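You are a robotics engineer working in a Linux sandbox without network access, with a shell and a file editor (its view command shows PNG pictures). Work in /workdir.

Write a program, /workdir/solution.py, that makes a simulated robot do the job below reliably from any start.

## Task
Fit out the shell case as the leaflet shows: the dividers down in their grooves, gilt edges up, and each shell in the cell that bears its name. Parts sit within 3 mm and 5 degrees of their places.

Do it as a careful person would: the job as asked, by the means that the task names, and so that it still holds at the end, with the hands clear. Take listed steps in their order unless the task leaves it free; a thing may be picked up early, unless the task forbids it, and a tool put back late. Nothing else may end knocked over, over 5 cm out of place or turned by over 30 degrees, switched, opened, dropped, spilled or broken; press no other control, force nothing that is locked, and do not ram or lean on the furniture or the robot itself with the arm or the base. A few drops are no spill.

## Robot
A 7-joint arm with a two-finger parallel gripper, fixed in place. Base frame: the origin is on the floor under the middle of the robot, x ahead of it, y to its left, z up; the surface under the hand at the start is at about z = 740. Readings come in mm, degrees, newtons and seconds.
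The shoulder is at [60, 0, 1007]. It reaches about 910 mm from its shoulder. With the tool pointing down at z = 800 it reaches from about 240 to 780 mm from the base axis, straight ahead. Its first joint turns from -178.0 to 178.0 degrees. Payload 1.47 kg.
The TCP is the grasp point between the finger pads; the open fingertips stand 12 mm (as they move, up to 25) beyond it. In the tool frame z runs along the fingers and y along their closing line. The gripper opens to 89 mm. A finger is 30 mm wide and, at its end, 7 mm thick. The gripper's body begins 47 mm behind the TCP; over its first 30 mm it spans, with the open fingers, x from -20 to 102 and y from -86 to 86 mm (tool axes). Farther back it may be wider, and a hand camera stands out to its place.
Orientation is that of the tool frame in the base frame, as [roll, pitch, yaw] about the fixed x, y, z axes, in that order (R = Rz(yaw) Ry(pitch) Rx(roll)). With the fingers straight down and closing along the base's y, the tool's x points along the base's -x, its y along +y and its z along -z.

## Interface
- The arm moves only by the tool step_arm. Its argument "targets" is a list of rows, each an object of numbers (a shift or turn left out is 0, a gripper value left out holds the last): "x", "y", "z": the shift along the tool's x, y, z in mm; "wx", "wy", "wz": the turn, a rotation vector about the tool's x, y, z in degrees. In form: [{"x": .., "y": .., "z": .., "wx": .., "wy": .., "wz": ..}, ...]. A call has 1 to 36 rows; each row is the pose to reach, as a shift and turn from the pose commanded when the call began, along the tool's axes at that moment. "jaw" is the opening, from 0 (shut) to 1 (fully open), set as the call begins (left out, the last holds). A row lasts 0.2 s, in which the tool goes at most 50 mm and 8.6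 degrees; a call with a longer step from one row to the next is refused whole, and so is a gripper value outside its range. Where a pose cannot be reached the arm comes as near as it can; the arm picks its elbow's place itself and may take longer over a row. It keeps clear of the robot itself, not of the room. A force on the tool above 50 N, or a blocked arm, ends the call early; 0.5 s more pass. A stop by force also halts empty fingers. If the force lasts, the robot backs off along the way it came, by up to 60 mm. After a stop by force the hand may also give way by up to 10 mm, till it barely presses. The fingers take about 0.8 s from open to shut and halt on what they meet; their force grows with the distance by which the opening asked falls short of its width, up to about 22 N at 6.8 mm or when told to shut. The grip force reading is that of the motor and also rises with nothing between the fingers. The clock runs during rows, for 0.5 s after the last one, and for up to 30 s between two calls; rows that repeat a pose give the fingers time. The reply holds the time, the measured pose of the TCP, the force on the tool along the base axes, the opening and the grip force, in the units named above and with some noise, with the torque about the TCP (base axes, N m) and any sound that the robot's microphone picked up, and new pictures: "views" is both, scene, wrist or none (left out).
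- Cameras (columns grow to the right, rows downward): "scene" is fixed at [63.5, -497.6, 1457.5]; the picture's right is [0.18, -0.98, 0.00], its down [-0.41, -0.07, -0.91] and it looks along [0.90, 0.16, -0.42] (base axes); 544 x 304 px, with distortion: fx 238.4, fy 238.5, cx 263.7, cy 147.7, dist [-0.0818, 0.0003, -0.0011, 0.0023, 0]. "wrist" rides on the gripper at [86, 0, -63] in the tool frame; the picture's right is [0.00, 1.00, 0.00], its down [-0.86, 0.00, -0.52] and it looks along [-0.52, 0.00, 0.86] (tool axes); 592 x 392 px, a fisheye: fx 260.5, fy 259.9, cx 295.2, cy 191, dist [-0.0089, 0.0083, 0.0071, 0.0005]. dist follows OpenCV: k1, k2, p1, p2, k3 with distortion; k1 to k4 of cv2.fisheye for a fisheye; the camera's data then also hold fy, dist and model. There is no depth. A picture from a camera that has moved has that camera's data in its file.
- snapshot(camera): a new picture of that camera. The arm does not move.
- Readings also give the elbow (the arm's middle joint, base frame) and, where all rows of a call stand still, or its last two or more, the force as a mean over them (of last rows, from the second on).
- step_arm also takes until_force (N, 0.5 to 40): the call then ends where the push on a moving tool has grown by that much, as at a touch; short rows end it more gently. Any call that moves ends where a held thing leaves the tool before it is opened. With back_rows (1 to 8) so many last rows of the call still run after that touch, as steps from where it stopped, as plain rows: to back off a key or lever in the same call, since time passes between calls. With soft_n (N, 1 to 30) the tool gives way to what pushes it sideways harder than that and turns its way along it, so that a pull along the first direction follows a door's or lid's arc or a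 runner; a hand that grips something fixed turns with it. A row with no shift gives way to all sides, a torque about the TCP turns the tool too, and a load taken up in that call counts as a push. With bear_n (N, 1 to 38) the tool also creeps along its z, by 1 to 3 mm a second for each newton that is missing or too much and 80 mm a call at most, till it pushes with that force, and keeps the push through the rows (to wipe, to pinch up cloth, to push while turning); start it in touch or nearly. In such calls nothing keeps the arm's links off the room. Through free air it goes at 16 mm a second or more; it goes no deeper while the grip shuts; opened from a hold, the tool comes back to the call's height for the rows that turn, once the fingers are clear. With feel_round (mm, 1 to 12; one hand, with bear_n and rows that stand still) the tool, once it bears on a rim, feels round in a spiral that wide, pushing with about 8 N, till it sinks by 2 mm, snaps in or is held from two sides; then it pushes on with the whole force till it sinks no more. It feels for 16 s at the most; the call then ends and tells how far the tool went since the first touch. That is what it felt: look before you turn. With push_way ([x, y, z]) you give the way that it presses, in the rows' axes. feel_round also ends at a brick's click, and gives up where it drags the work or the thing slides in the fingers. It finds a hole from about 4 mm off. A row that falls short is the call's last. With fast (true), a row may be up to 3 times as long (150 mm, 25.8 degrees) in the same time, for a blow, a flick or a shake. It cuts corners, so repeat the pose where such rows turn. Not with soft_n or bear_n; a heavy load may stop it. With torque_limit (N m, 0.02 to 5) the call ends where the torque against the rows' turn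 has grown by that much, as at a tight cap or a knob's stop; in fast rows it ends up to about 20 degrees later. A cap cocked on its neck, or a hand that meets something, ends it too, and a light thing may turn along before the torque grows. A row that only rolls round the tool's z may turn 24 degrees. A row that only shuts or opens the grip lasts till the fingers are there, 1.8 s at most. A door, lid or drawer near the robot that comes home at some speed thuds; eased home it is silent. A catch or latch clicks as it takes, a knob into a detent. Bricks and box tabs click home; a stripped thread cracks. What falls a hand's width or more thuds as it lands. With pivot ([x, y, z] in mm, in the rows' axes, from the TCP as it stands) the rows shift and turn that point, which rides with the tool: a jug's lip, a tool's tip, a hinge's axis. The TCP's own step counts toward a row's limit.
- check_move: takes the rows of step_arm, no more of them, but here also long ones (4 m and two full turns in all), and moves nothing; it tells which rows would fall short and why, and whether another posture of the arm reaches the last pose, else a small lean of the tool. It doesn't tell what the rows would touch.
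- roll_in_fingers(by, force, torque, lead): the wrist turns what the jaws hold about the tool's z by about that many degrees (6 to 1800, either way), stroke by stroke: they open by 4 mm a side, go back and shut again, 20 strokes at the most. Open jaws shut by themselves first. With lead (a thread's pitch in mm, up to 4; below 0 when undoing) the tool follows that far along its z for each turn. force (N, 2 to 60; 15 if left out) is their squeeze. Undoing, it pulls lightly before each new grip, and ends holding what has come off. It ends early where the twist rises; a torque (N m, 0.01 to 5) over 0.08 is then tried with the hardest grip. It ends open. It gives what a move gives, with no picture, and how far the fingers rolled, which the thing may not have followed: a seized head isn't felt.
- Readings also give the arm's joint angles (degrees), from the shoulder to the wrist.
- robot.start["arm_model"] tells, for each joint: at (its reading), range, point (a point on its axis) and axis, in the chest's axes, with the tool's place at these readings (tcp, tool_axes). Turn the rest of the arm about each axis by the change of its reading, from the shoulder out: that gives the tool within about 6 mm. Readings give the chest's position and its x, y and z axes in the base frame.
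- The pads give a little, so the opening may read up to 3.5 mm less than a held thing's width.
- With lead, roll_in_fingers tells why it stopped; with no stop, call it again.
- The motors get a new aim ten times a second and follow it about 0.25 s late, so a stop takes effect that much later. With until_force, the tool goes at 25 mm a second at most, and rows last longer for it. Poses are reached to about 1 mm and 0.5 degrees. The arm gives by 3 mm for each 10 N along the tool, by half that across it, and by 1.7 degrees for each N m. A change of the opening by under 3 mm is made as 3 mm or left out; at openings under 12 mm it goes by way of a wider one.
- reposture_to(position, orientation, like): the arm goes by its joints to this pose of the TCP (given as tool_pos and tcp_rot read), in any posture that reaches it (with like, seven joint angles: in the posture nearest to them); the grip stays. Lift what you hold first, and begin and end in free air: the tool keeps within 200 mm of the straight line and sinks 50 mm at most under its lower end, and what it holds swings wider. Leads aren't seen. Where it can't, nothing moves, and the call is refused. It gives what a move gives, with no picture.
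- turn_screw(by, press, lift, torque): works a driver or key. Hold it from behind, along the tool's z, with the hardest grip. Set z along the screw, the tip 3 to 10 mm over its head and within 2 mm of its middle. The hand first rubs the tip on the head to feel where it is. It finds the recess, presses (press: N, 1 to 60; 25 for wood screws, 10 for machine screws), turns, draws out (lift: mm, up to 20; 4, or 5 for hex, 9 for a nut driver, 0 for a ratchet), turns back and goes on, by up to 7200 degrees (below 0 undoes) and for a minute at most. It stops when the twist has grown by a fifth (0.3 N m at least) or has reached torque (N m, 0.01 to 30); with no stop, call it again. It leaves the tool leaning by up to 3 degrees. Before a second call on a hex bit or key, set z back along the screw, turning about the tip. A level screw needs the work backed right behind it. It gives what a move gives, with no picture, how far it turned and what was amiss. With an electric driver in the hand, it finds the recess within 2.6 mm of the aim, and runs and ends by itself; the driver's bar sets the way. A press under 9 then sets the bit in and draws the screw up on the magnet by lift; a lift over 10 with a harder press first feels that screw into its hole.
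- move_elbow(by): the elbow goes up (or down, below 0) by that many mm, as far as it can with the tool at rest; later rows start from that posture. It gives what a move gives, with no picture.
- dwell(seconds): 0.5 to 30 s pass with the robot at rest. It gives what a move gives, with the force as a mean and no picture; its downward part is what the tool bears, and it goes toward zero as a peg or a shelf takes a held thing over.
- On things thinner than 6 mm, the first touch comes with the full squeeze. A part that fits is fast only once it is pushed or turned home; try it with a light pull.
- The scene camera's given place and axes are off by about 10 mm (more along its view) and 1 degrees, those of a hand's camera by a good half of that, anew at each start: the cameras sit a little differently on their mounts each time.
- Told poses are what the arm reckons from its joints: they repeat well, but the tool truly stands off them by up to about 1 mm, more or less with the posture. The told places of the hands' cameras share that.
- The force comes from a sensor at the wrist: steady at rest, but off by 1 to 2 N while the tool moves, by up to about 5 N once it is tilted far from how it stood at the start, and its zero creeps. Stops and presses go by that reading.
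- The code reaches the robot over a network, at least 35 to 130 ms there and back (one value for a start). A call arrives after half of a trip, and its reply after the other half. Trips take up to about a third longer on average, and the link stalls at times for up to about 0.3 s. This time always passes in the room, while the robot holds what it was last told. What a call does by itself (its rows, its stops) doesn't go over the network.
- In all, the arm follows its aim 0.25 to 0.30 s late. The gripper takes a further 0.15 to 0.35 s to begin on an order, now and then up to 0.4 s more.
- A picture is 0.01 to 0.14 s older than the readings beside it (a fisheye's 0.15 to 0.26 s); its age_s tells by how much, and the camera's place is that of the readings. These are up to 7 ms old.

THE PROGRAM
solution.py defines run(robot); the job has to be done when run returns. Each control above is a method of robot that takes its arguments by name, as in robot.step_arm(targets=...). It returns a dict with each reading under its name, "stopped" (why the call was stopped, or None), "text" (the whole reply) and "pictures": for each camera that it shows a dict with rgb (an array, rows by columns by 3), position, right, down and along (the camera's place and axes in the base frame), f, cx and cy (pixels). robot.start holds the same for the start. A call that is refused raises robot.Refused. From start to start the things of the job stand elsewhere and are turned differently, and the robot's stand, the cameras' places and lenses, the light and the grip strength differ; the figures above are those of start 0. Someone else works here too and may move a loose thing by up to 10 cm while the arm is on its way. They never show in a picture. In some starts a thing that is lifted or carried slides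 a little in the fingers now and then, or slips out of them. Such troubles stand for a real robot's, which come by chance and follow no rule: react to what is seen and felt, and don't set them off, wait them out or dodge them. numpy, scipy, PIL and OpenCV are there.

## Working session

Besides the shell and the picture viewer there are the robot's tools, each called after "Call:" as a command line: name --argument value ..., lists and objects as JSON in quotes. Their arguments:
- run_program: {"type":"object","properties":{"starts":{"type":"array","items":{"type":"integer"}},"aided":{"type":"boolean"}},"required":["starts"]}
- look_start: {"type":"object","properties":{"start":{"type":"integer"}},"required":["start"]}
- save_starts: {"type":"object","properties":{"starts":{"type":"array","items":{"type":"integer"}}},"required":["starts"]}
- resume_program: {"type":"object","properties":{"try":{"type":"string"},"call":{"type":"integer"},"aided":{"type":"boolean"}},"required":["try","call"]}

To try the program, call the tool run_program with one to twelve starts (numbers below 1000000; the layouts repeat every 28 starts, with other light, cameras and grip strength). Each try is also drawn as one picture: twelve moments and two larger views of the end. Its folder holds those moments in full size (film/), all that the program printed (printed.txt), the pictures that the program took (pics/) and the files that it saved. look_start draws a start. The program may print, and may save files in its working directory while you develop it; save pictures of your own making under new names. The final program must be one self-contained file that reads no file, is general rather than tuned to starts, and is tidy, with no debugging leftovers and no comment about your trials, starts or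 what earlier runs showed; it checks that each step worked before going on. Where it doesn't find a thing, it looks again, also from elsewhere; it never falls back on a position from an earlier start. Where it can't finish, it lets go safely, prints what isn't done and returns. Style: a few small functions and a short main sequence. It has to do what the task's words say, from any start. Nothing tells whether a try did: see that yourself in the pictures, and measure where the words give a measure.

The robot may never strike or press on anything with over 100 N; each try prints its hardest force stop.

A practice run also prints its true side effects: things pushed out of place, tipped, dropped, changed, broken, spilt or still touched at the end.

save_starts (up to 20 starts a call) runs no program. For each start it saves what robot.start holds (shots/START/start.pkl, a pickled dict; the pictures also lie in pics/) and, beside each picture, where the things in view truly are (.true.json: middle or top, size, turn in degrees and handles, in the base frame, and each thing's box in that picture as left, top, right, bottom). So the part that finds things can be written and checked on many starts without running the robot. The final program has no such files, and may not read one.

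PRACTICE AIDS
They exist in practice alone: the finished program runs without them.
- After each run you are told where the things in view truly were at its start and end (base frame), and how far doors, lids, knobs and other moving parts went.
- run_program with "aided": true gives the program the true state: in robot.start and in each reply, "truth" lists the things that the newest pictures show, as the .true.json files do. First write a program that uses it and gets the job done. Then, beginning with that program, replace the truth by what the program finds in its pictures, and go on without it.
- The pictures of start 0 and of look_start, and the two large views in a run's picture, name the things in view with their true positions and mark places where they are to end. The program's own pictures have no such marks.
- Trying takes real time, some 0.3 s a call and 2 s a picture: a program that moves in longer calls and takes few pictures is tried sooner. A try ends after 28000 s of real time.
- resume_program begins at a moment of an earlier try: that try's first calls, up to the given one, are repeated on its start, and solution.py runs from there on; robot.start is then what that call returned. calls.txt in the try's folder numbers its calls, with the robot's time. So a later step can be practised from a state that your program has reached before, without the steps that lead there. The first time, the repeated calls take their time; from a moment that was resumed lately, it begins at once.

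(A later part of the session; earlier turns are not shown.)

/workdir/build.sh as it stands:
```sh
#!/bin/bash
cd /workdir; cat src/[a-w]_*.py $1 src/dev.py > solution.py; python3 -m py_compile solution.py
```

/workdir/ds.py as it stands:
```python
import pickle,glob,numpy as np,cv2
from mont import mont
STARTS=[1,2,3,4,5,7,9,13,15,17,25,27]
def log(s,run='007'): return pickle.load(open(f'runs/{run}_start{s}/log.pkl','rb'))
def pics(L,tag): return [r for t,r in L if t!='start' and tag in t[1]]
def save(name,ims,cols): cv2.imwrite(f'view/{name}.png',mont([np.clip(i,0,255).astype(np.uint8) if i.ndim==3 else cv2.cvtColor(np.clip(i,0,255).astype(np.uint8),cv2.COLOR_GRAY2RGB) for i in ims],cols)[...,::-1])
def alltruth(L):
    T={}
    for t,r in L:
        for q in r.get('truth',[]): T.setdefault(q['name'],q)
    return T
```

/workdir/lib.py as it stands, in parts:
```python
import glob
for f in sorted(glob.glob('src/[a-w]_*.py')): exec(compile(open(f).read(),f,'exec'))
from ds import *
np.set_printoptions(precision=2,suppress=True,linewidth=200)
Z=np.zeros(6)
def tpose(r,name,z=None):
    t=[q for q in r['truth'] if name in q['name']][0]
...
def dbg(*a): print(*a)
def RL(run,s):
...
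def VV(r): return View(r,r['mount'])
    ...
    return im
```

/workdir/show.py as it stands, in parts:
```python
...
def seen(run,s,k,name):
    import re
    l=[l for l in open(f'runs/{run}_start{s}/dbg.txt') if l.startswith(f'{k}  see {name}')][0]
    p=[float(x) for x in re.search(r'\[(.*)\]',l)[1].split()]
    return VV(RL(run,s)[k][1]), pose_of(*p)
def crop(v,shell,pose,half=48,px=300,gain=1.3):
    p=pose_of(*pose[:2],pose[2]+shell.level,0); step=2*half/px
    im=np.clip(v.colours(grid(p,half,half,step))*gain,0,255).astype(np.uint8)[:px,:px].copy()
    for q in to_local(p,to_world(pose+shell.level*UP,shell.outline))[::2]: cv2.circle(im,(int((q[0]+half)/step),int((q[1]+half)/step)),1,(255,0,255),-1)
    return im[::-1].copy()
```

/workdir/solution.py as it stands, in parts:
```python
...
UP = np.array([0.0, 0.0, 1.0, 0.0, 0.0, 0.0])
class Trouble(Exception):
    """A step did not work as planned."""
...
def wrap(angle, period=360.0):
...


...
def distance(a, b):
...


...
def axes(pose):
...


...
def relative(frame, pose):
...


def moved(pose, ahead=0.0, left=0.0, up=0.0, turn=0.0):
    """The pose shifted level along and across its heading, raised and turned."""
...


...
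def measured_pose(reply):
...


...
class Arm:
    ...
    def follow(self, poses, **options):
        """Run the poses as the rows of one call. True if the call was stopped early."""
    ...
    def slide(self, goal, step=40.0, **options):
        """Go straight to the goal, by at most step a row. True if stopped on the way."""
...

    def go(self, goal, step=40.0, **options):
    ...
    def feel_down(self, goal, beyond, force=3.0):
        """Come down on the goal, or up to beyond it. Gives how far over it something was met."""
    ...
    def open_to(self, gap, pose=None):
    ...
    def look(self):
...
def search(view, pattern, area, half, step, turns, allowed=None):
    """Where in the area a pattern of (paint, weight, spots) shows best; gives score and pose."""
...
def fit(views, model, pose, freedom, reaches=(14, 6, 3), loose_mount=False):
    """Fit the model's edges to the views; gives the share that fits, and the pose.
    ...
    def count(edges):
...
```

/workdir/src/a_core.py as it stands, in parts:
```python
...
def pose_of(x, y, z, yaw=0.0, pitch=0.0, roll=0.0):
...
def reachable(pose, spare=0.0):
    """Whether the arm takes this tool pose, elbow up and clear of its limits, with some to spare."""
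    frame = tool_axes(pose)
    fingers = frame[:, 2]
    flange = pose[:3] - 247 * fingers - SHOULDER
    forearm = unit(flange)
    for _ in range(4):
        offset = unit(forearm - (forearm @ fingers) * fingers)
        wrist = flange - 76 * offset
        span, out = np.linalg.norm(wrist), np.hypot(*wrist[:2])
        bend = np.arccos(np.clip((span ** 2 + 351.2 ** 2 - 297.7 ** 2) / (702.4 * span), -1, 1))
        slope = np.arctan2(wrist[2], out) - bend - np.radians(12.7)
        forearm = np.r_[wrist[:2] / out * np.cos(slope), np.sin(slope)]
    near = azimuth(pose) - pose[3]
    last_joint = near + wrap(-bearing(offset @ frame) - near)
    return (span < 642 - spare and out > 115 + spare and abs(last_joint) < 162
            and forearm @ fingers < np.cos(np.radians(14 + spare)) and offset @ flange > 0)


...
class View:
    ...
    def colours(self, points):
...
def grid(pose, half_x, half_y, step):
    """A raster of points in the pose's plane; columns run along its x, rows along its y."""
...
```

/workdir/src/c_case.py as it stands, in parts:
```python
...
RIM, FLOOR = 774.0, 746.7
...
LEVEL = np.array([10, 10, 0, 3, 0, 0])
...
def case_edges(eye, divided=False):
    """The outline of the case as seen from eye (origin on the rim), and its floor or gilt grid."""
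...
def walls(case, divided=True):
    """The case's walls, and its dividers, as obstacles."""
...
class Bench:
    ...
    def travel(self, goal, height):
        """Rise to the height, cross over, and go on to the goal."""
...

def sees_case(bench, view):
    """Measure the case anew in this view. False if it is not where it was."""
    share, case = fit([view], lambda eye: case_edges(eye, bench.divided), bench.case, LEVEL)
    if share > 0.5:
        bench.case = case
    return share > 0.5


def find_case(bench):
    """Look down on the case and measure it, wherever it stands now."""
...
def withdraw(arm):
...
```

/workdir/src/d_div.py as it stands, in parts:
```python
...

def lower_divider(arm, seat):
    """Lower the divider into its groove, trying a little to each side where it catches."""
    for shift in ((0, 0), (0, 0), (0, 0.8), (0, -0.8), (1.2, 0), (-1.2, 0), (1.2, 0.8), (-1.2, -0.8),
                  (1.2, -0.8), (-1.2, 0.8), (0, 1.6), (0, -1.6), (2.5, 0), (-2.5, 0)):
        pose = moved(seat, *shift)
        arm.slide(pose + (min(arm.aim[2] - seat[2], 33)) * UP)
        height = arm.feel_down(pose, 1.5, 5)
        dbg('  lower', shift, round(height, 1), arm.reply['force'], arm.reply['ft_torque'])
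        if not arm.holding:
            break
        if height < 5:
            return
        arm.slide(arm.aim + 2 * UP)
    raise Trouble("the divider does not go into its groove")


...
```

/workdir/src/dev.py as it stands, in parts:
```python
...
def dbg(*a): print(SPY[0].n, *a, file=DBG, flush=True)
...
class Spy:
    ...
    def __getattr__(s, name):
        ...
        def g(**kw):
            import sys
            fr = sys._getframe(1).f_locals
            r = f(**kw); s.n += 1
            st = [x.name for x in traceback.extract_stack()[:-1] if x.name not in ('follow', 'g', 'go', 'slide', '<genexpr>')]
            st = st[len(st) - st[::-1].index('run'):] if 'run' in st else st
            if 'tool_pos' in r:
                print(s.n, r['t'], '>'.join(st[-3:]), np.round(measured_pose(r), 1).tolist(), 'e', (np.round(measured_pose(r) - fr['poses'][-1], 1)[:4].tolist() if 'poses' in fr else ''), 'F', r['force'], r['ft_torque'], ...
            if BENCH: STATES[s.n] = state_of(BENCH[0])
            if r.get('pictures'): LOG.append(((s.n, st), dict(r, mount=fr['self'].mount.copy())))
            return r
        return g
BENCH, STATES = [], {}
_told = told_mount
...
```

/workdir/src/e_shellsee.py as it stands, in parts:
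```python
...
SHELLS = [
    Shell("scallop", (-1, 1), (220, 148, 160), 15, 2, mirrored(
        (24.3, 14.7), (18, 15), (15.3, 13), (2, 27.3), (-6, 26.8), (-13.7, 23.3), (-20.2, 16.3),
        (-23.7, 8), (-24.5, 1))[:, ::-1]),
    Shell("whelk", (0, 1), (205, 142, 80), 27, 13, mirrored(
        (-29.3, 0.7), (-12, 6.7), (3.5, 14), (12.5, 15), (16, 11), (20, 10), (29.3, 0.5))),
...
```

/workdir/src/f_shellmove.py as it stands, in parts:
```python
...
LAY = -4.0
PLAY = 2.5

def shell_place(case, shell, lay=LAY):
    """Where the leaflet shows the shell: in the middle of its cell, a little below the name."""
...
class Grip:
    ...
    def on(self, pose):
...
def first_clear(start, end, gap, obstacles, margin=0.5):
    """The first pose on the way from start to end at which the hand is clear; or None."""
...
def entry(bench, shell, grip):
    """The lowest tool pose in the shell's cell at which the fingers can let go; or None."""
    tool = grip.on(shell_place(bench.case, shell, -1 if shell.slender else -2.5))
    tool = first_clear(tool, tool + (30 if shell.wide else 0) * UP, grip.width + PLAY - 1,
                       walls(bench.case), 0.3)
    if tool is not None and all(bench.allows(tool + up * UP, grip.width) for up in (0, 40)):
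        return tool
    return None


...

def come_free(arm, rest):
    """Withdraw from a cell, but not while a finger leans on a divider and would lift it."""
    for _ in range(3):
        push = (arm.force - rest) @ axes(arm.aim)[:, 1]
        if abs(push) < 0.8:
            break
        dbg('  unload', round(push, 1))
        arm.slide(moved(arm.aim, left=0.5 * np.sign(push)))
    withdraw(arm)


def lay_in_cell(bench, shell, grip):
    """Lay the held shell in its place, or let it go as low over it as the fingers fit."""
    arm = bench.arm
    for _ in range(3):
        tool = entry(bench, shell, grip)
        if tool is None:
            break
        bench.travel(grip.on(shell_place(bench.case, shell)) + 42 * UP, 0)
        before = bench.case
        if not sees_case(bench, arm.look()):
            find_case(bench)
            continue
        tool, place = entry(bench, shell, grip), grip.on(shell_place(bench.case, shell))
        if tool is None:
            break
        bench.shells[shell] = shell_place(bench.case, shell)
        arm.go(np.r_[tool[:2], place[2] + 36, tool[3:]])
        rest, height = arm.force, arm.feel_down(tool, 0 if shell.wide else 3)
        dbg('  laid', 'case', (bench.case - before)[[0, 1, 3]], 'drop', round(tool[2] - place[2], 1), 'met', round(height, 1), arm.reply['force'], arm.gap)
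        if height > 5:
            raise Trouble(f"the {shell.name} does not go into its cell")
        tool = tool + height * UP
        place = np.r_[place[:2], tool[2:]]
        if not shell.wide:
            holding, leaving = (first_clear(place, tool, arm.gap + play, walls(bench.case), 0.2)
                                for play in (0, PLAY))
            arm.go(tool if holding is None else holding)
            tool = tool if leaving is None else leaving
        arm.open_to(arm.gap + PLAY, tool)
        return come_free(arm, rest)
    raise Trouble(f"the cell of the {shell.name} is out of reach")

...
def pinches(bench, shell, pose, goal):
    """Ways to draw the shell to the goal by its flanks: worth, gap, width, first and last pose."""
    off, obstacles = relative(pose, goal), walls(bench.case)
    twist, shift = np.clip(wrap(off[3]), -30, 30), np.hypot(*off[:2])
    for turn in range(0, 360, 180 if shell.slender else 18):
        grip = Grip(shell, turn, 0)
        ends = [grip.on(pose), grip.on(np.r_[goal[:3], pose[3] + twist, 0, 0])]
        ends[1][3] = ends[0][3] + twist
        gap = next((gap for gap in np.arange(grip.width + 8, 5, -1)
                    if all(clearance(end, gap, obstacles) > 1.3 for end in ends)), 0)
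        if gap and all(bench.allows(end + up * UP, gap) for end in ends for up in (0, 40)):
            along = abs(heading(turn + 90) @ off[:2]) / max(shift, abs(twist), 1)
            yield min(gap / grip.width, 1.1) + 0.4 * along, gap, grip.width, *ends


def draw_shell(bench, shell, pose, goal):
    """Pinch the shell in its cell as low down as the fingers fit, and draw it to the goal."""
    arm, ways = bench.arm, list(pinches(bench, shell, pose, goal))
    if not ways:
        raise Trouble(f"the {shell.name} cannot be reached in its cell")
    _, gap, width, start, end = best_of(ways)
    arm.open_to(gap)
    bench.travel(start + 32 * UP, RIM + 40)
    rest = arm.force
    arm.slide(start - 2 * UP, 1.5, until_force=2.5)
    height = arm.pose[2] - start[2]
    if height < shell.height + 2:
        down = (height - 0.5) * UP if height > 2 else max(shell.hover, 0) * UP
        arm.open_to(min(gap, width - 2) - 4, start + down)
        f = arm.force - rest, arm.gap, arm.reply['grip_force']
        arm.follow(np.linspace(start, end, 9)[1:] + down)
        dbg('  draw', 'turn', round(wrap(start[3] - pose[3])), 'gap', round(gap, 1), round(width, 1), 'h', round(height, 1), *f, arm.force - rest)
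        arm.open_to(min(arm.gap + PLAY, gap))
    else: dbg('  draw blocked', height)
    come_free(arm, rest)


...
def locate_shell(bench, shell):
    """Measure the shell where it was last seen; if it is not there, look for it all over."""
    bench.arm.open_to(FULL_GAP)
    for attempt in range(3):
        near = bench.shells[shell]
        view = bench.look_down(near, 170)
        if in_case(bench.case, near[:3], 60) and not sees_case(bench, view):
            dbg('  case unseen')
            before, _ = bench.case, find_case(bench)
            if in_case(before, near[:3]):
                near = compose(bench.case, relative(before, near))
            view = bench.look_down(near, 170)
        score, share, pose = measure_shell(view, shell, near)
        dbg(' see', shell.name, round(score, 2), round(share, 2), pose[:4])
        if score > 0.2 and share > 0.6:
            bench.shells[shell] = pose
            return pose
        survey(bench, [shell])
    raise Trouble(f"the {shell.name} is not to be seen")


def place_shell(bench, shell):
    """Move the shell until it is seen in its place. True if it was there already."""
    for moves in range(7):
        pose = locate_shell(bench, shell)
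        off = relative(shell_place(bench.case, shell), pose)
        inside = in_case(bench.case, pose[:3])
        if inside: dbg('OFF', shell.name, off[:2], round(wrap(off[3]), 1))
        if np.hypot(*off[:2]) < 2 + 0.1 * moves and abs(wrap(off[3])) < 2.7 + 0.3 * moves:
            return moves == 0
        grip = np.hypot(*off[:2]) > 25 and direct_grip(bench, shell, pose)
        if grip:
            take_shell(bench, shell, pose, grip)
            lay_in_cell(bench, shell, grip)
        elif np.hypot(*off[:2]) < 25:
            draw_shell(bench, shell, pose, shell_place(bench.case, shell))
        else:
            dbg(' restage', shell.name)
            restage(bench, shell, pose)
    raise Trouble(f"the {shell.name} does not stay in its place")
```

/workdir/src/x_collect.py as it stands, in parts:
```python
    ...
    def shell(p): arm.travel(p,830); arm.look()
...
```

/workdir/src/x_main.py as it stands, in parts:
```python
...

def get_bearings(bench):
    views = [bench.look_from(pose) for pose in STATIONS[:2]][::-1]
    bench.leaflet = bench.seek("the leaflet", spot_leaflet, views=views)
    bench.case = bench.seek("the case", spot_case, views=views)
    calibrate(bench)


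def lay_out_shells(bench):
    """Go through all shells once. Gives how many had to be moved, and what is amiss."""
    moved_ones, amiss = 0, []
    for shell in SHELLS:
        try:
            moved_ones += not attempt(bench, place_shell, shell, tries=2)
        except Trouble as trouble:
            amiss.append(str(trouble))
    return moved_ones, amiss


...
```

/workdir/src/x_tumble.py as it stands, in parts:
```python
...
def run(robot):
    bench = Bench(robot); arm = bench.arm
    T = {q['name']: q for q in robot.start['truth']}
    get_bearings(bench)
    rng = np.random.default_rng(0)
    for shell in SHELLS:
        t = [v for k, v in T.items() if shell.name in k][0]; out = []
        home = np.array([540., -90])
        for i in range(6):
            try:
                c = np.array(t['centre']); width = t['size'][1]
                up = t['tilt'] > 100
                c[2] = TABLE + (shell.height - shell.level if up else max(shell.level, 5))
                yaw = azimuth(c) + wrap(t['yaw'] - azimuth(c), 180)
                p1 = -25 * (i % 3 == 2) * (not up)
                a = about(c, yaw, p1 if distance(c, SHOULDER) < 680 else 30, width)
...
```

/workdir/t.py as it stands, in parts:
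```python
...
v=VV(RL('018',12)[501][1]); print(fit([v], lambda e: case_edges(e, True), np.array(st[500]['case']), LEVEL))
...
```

```bash
cd /workdir && python - <<'P'
s=open('src/x_main.py').read()
i,j=s.index('def get_bearings'),s.index('def lay_out_shells')
g=s[i:j]; open('src/x_main.py','w').write(s[:i]+s[j:])
c=open('src/c_case.py').read()
c=c.replace('def sees_case',g+'def sees_case'); open('src/c_case.py','w').write(c)
a=open('src/a_core.py').read()
a=a.replace("return (span < 642 - spare and out","return (160 + spare < span < 642 - spare and out"); open('src/a_core.py','w').write(a)
t=open('src/x_tumble.py').read()
t=t.replace("for shell in SHELLS:","for shell in [SHELLS[k] for k in (3,1,7,8,5,6,2,4,0)]:").replace("[540., -90]","[560., -100]"); open('src/x_tumble.py','w').write(t)
P
./build.sh src/x_tumble.py
```

```text
(no output)
```

Call:
run_program --starts '[0]' --aided true

```text
start 0: the program ran to its end; ended at 1515 s after 978 calls; force stops 0; side effects: none; picture: runs/026_start0/film.png
truly, at the start (base frame, mm): shell case middle [447.0, 204.0, 757.0], turned 93.0 degrees; long divider middle [521.0, 558.0, 760.0], turned -1.0 degrees; long divider middle [520.0, 510.0, 760.0], turned -1.0 degrees; short divider middle [520.0, 462.0, 760.0], turned -1.0 degrees; short divider middle [519.0, 414.0, 760.0], turned -1.0 degrees; small scallop shell middle [843.0, -110.0, 747.0], turned -37.0 degrees; small whelk shell middle [611.0, -14.0, 753.0], turned 163.0 degrees; small cockle shell middle [741.0, 58.0, 750.0], turned 2.0 degrees; small cowrie shell middle [509.0, -132.0, 750.0], turned -141.0 degrees; small red starfish middle [691.0, 239.0, 747.0], turned -73.0 degrees; small moon snail shell middle [670.0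, -237.0, 750.0], turned 87.0 degrees; small turret shell middle [395.0, -1.0, 749.0], turned 177.0 degrees; small urchin shell middle [503.0, -210.0, 751.0], turned -119.0 degrees; small olive shell middle [399.0, -79.0, 750.0], turned 17.0 degrees; divider block middle [520.0, 486.0, 747.0], turned -1.0 degrees
truly, at the end (base frame, mm): shell case middle [447.0, 204.0, 757.0], turned 93.0 degrees; long divider middle [521.0, 558.0, 760.0], turned -1.0 degrees; long divider middle [520.0, 510.0, 760.0], turned -1.0 degrees; short divider middle [520.0, 462.0, 760.0], turned -1.0 degrees; short divider middle [519.0, 414.0, 760.0], turned -1.0 degrees; small scallop shell middle [534.0, -98.0, 747.0], turned 73.0 degrees; small whelk shell middle [506.0, 210.0, 759.0], turned 116.0 degrees; small cockle shell middle [498.0, 287.0, 756.0], turned 167.0 degrees; small cowrie shell middle [570.0, 4.0, 750.0], turned -98.0 degrees; small red starfish middle [454.0, 186.0, 753.0], turned -16.0 degrees; small moon snail shell middle [452.0, 286.0, 756.0], turned -150.0 degrees; small turret shell middle [382.0, 145.0, 752.0], turned 22.0 degrees; small urchin shell middle [390.0, 201.0, 757.0], turned 179.0 degrees; small olive shell middle [379.0, 286.0, 755.0], turned 101.0 degrees; divider block middle [520.0, 486.0, 747.0], turned -1.0 degrees; shell case leaflet middle [923.0, 188.0, 873.0], turned -91.0 degrees
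cowrie [(0, 0, 48, 61), (1, 0, 104, 80), (2, 0, 0, 95), (3, 0, 0, 112), (4, 0, 0, 127), (5, 0, 0, 142)]
whelk [(0, 90, 97, 169), (1, 132, 82, 188), (2, 90, 58, 208), (3, 132, 103, 225), (4, 132, 26, 245), (5, 0, 69, 264)]
urchin [(0, 0, 32, 292), (1, 0, 21, 314), (2, 180, 24, 333), (3, 180, 51, 350), (4, 0, 96, 369), (5, 180, 83, 388)]
olive [(0, 90, 59, 419), (1, 56, 42, 438), (2, 135, 61, 457), (3, 0, 132, 474), (4, 0, 27, 496), (5, 178, 89, 516)]
moon snail [(0, 0, 28, 545), (1, 159, 43, 564), (2, 0, 132, 585), (3, 0, 44, 602), (4, 0, 129, 622), (5, 180, 50, 641)]
turret [(0, 90, 34, 668), (1, 90, 81, 687), (2, 134, 44, 708), (3, 90, 18, 725), (4, 90, 12, 744), (5, 0, 54, 764)]
cockle [(0, 0, 3, 791), (1, 0, 4, 808), 'the arm stopped on its way: st']
starfish [(0, 0, 41, 847), (1, 0, 52, 866), (2, 0, 0, 881), (3, 157, 165, 899), (4, 157, 1, 914), (5, 157, 1, 929)]
scallop [(0, 0, 33, 962), 'the arm stopped on its way: st']
```

```bash
cd /workdir && python - <<'P'
from lib import *
L=RL('026',0)
want={'whelk':[264,169,188,208,225,245],'olive':[474,419,438,457,516,496],'turret':[764,668,687,708,725,744],'urchin':[292,333,350],'moon':[641],'starfish':[866,899]}
ims=[]
for n,ks in want.items():
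  for k in ks:
    st,r=L[k]
    t=[q for q in r['truth'] if n in q['name']][0]; v=VV(r)
    p=pose_of(*t['centre'],t['yaw'])
    c=np.clip(v.colours(grid(p,40,40,0.4))*1.1,0,255).astype(np.uint8)[:200,:200][::-1].copy()
    cv2.putText(c,f"{k} {t['tilt']} z{t['centre'][2]:.0f}",(4,16),0,.5,(255,255,0),1); ims.append(c)
save('tumble',ims,6)
P
```

```text
(no output)
```

View /workdir/view/tumble.png

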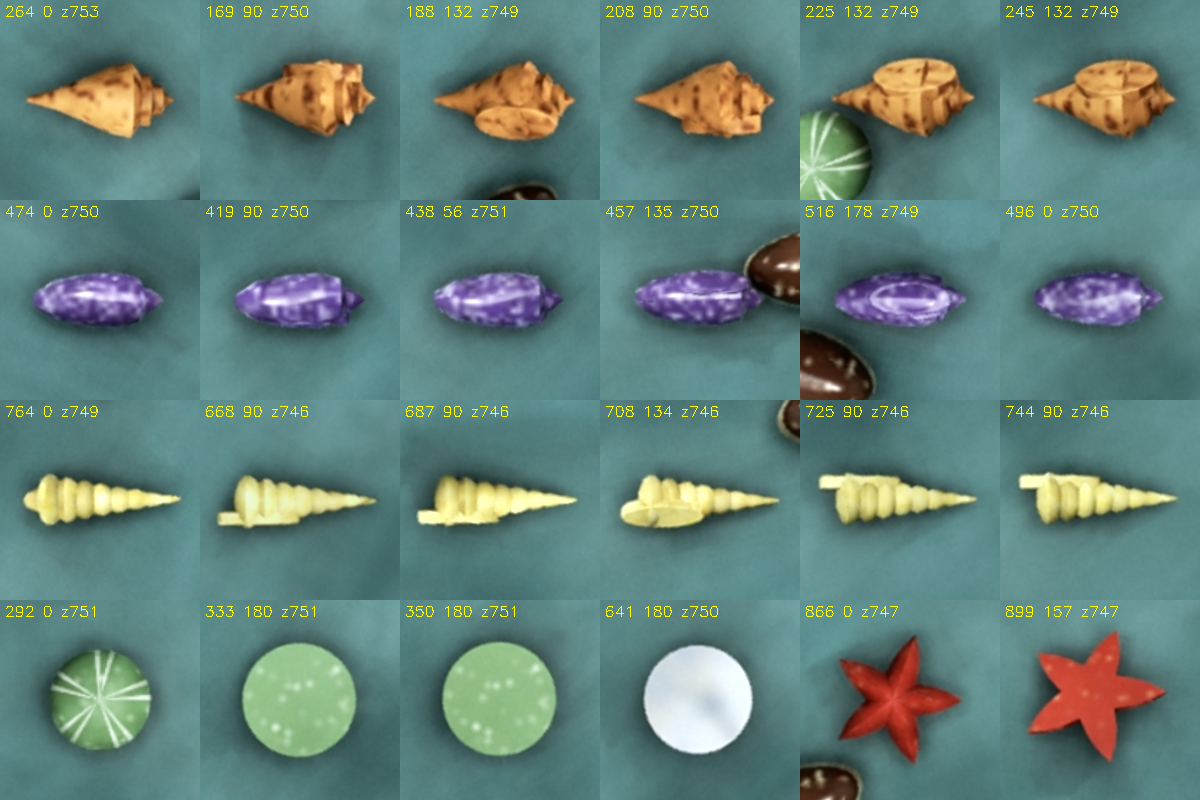

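```bash
cd /workdir && cp -r src src_ctx5 && python - <<'P'
import re
def sub(path, old, new):
    s=open(path).read(); assert s.count(old)==1,(path,old,s.count(old)); open(path,'w').write(s.replace(old,new))
def fn(path, name, new):
    s=open(path).read(); i=s.index(f'def {name}('); m=re.search(r'\n\n\n(?=\S)',s[i:]); j=i+m.start()+1 if m else len(s)
    open(path,'w').write(s[:i]+new.lstrip('\n')+s[j:])
open('ed.py','w').write('''import re
def sub(path, old, new):
    path='src/'+path; s=open(path).read(); assert s.count(old)==1,(path,old,s.count(old)); open(path,'w').write(s.replace(old,new))
def fn(path, name, new):
    path='src/'+path; s=open(path).read(); i=s.index(f'def {name}('); m=re.search(r'\\n\\n\\n(?=\\S)',s[i:]); j=i+m.start()+1 if m else len(s)
    open(path,'w').write(s[:i]+new.lstrip('\\n')+s[j:] if new else s[:i]+s[j+2:])
''')
fn('src/c_case.py','sees_case','''
def sees_case(bench, view):
    """Measure the case anew in this view. False if it is not where it was."""
    share, case = fit([view], lambda eye: case_edges(eye, bench.divided), bench.case, LEVEL)
    if share > 0.5:
        bench.case = case
    return share > 0.5 or (share > 0.3 and distance(case, bench.case) < 1.5)
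''')
fn('src/d_div.py','lower_divider','''
def lower_divider(arm, seat):
    """Lower the divider into its groove, trying a little to each side where it catches."""
    for shift in ((0, 0), (0, 0), (0.7, 0), (-0.7, 0), (0, 0.6), (0, -0.6), (1.5, 0), (-1.5, 0),
                  (0, 1.3), (0, -1.3), (2.5, 0), (-2.5, 0)):
        pose = moved(seat, *shift)
        arm.slide(pose + min(arm.aim[2] + 1.5 - seat[2], 33) * UP)
        arm.slide(pose - UP, 1, until_force=2.2)
        dbg('  lower', shift, round(arm.pose[2] - seat[2], 1), arm.reply['force'], arm.reply['ft_torque'])
        if not arm.holding:
            break
        if arm.pose[2] < seat[2] + 3:
            return
    raise Trouble("the divider does not go into its groove")
''')
sub('src/f_shellmove.py','PLAY = 2.5','PLAY = 1.6')
sub('src/f_shellmove.py','grip.width + PLAY - 1,','grip.width + PLAY,')
fn('src/f_shellmove.py','lay_in_cell','''
def lay_in_cell(bench, shell, grip):
    """Lay the held shell in its place, or let it go as low over it as the fingers fit."""
    arm = bench.arm
    for _ in range(3):
        bench.travel(grip.on(shell_place(bench.case, shell)) + 42 * UP, 0)
        if sees_case(bench, arm.look()):
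            break
        find_case(bench)
    tool, place = entry(bench, shell, grip), grip.on(shell_place(bench.case, shell))
    if tool is None:
        raise Trouble(f"the cell of the {shell.name} is out of reach")
    bench.shells[shell] = shell_place(bench.case, shell)
    arm.go(np.r_[tool[:2], place[2] + 36, tool[3:]])
    rest, height = arm.force, arm.feel_down(tool, 0 if shell.wide else 3)
    dbg('  laid', 'drop', round(tool[2] - place[2], 1), 'met', round(height, 1), arm.reply['force'], arm.gap)
    if height > 5 or not arm.holding:
        raise Trouble(f"the {shell.name} does not go into its cell")
    tool[2] = place[2] = arm.pose[2]
    nearest = first_clear(place, tool, arm.gap + PLAY, walls(bench.case), 0.1)
    if nearest is not None and not shell.wide:
        arm.go(nearest)
    come_free(arm, rest, arm.gap + PLAY + shell.wide)
''')
fn('src/f_shellmove.py','come_free','''
def come_free(arm, rest, gap):
    """Open and withdraw from a cell, but not while a finger leans on a divider and would lift it."""
    arm.open_to(gap)
    for _ in range(3):
        push = (arm.force - rest) @ axes(arm.aim)[:, 1]
        if abs(push) < 0.8:
            break
        dbg('  unload', round(push, 1), arm.reply['grip_force'])
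        arm.slide(moved(arm.aim, left=0.5 * np.sign(push)))
    withdraw(arm)
''')
fn('src/f_shellmove.py','draw_shell','''
def draw_shell(bench, shell, pose, goal, choice):
    """Draw the shell to the goal in its cell: pinched, or pressed on its flanks if those are flat."""
    arm = bench.arm
    ways = sorted(pinches(bench, shell, pose, goal), key=lambda way: -way[0])[:4]
    if not ways:
        raise Trouble(f"the {shell.name} cannot be reached in its cell")
    _, gap, width, start, end = ways[choice % len(ways)]
    arm.open_to(gap)
    bench.travel(start + 32 * UP, RIM + 40)
    rest = arm.force
    arm.slide(start - 2 * UP, 1.5, until_force=2.5)
    height = arm.pose[2] - start[2]
    dbg('  draw', 'turn', round(wrap(start[3] - pose[3])), 'gap', round(gap, 1), round(width, 1), 'h', round(height, 1), arm.force - rest, arm.gap, 0 + (height < shell.level + 4 and not shell.wide))
    if height < shell.level + 4 and not shell.wide:
        down = (height - 0.5 if height > 2 else max(shell.hover, 0)) * UP
        arm.open_to(min(gap, width - 2) - 4, start + down)
        arm.follow(np.linspace(start, end, 9)[1:] + down)
        gap = min(arm.gap + PLAY, gap)
    elif height < shell.height + 1:
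        arm.follow(np.linspace(start, end, 7)[[0, 0, 0, 1, 2, 3, 4, 5, 6]] + height * UP, bear_n=3)
    come_free(arm, rest, gap)
''')
sub('src/f_shellmove.py','''            draw_shell(bench, shell, pose, shell_place(bench.case, shell))''','''            draw_shell(bench, shell, pose, shell_place(bench.case, shell), moves // 3)''')
sub('src/f_shellmove.py','''    off, obstacles = relative(pose, goal), walls(bench.case)
    twist, shift = np.clip(wrap(off[3]), -30, 30), np.hypot(*off[:2])
''','''    off, obstacles = relative(pose, goal), walls(bench.case)
    twist, shift = np.clip(wrap(off[3]), -30, 30), np.hypot(*off[:2])
    if shell.wide:
        goal, twist = moved(pose, *off[:2] * (1 + 1.2 / max(shift, 2))), twist + np.clip(twist / 2, -2, 2)
''')
sub('src/f_shellmove.py','score > 0.2 and share > 0.6','score > 0.2 and share > 0.5')
sub('src/f_shellmove.py','< 2 + 0.1 * moves and abs(wrap(off[3])) < 2.7 + 0.3 * moves','< 2.1 + 0.08 * moves and abs(wrap(off[3])) < 3 + 0.2 * moves')
sub('src/x_main.py','''    for shell in SHELLS:
''','''    for shell in order:
''')
sub('src/x_main.py','def lay_out_shells(bench):','def lay_out_shells(bench, order):')
sub('src/x_main.py','''        for _ in range(3):
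            dbg('ROUND')
            changes, amiss = lay_out_shells(bench)''','''        source = np.mean(list(bench.shells.values()), axis=0)
        order = sorted(SHELLS, key=lambda shell: -distance(shell_place(bench.case, shell), source))
        for _ in range(3):
            dbg('ROUND')
            changes, amiss = lay_out_shells(bench, order)''')
sub('src/dev.py',"""            if BENCH: STATES""","""            if 'held thing left' in (r.get('stopped') or ''): dbg('LOST', r['t'], '>'.join(st[-3:]), measured_pose(r), 'gap', r['finger_gap'])
            for q in r.get('truth') or []:
                key = (q['name'], q['tilt'] // 6)
                if q['tilt'] > 5 and ('shell' in q['name'] or 'divider' in q['name'] or 'star' in q['name']) and 'leaflet' not in q['name'] and key not in TILTS: TILTS.add(key); dbg('TILT', q['name'], q['centre'], q['yaw'], q['tilt'])
            if BENCH: STATES""")
sub('src/dev.py','BENCH, STATES = [], {}','BENCH, STATES, TILTS = [], {}, set()')
P
cat > summ.py <<'P'
import sys,glob,re
for d in sorted(glob.glob(f'runs/{sys.argv[1]}_start*'),key=lambda d:int(d.split('start')[1])):
    L=open(d+'/dbg.txt').read().splitlines()
    last=open(d+'/calls_log.txt').read().splitlines()[-1].split()[:2]
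    print('==',d[5:],last,'draws',sum(' draw ' in l for l in L),'lowers',sum(' lower ' in l for l in L),open(d+'/printed.txt').read().strip()[-200:])
    for l in L:
        if re.search('LOST|TILT|TROUBLE|NOTE',l) and not re.search('LOST.*(draw_shell|come_free)',l): print('   ',l.replace('the arm stopped on its way: stopped in row','st').replace('; the commanded pose is now the measured one','')[:150])
P
./build.sh src/x_main.py; wc -l solution.py
```

```text
1374 solution.py
```

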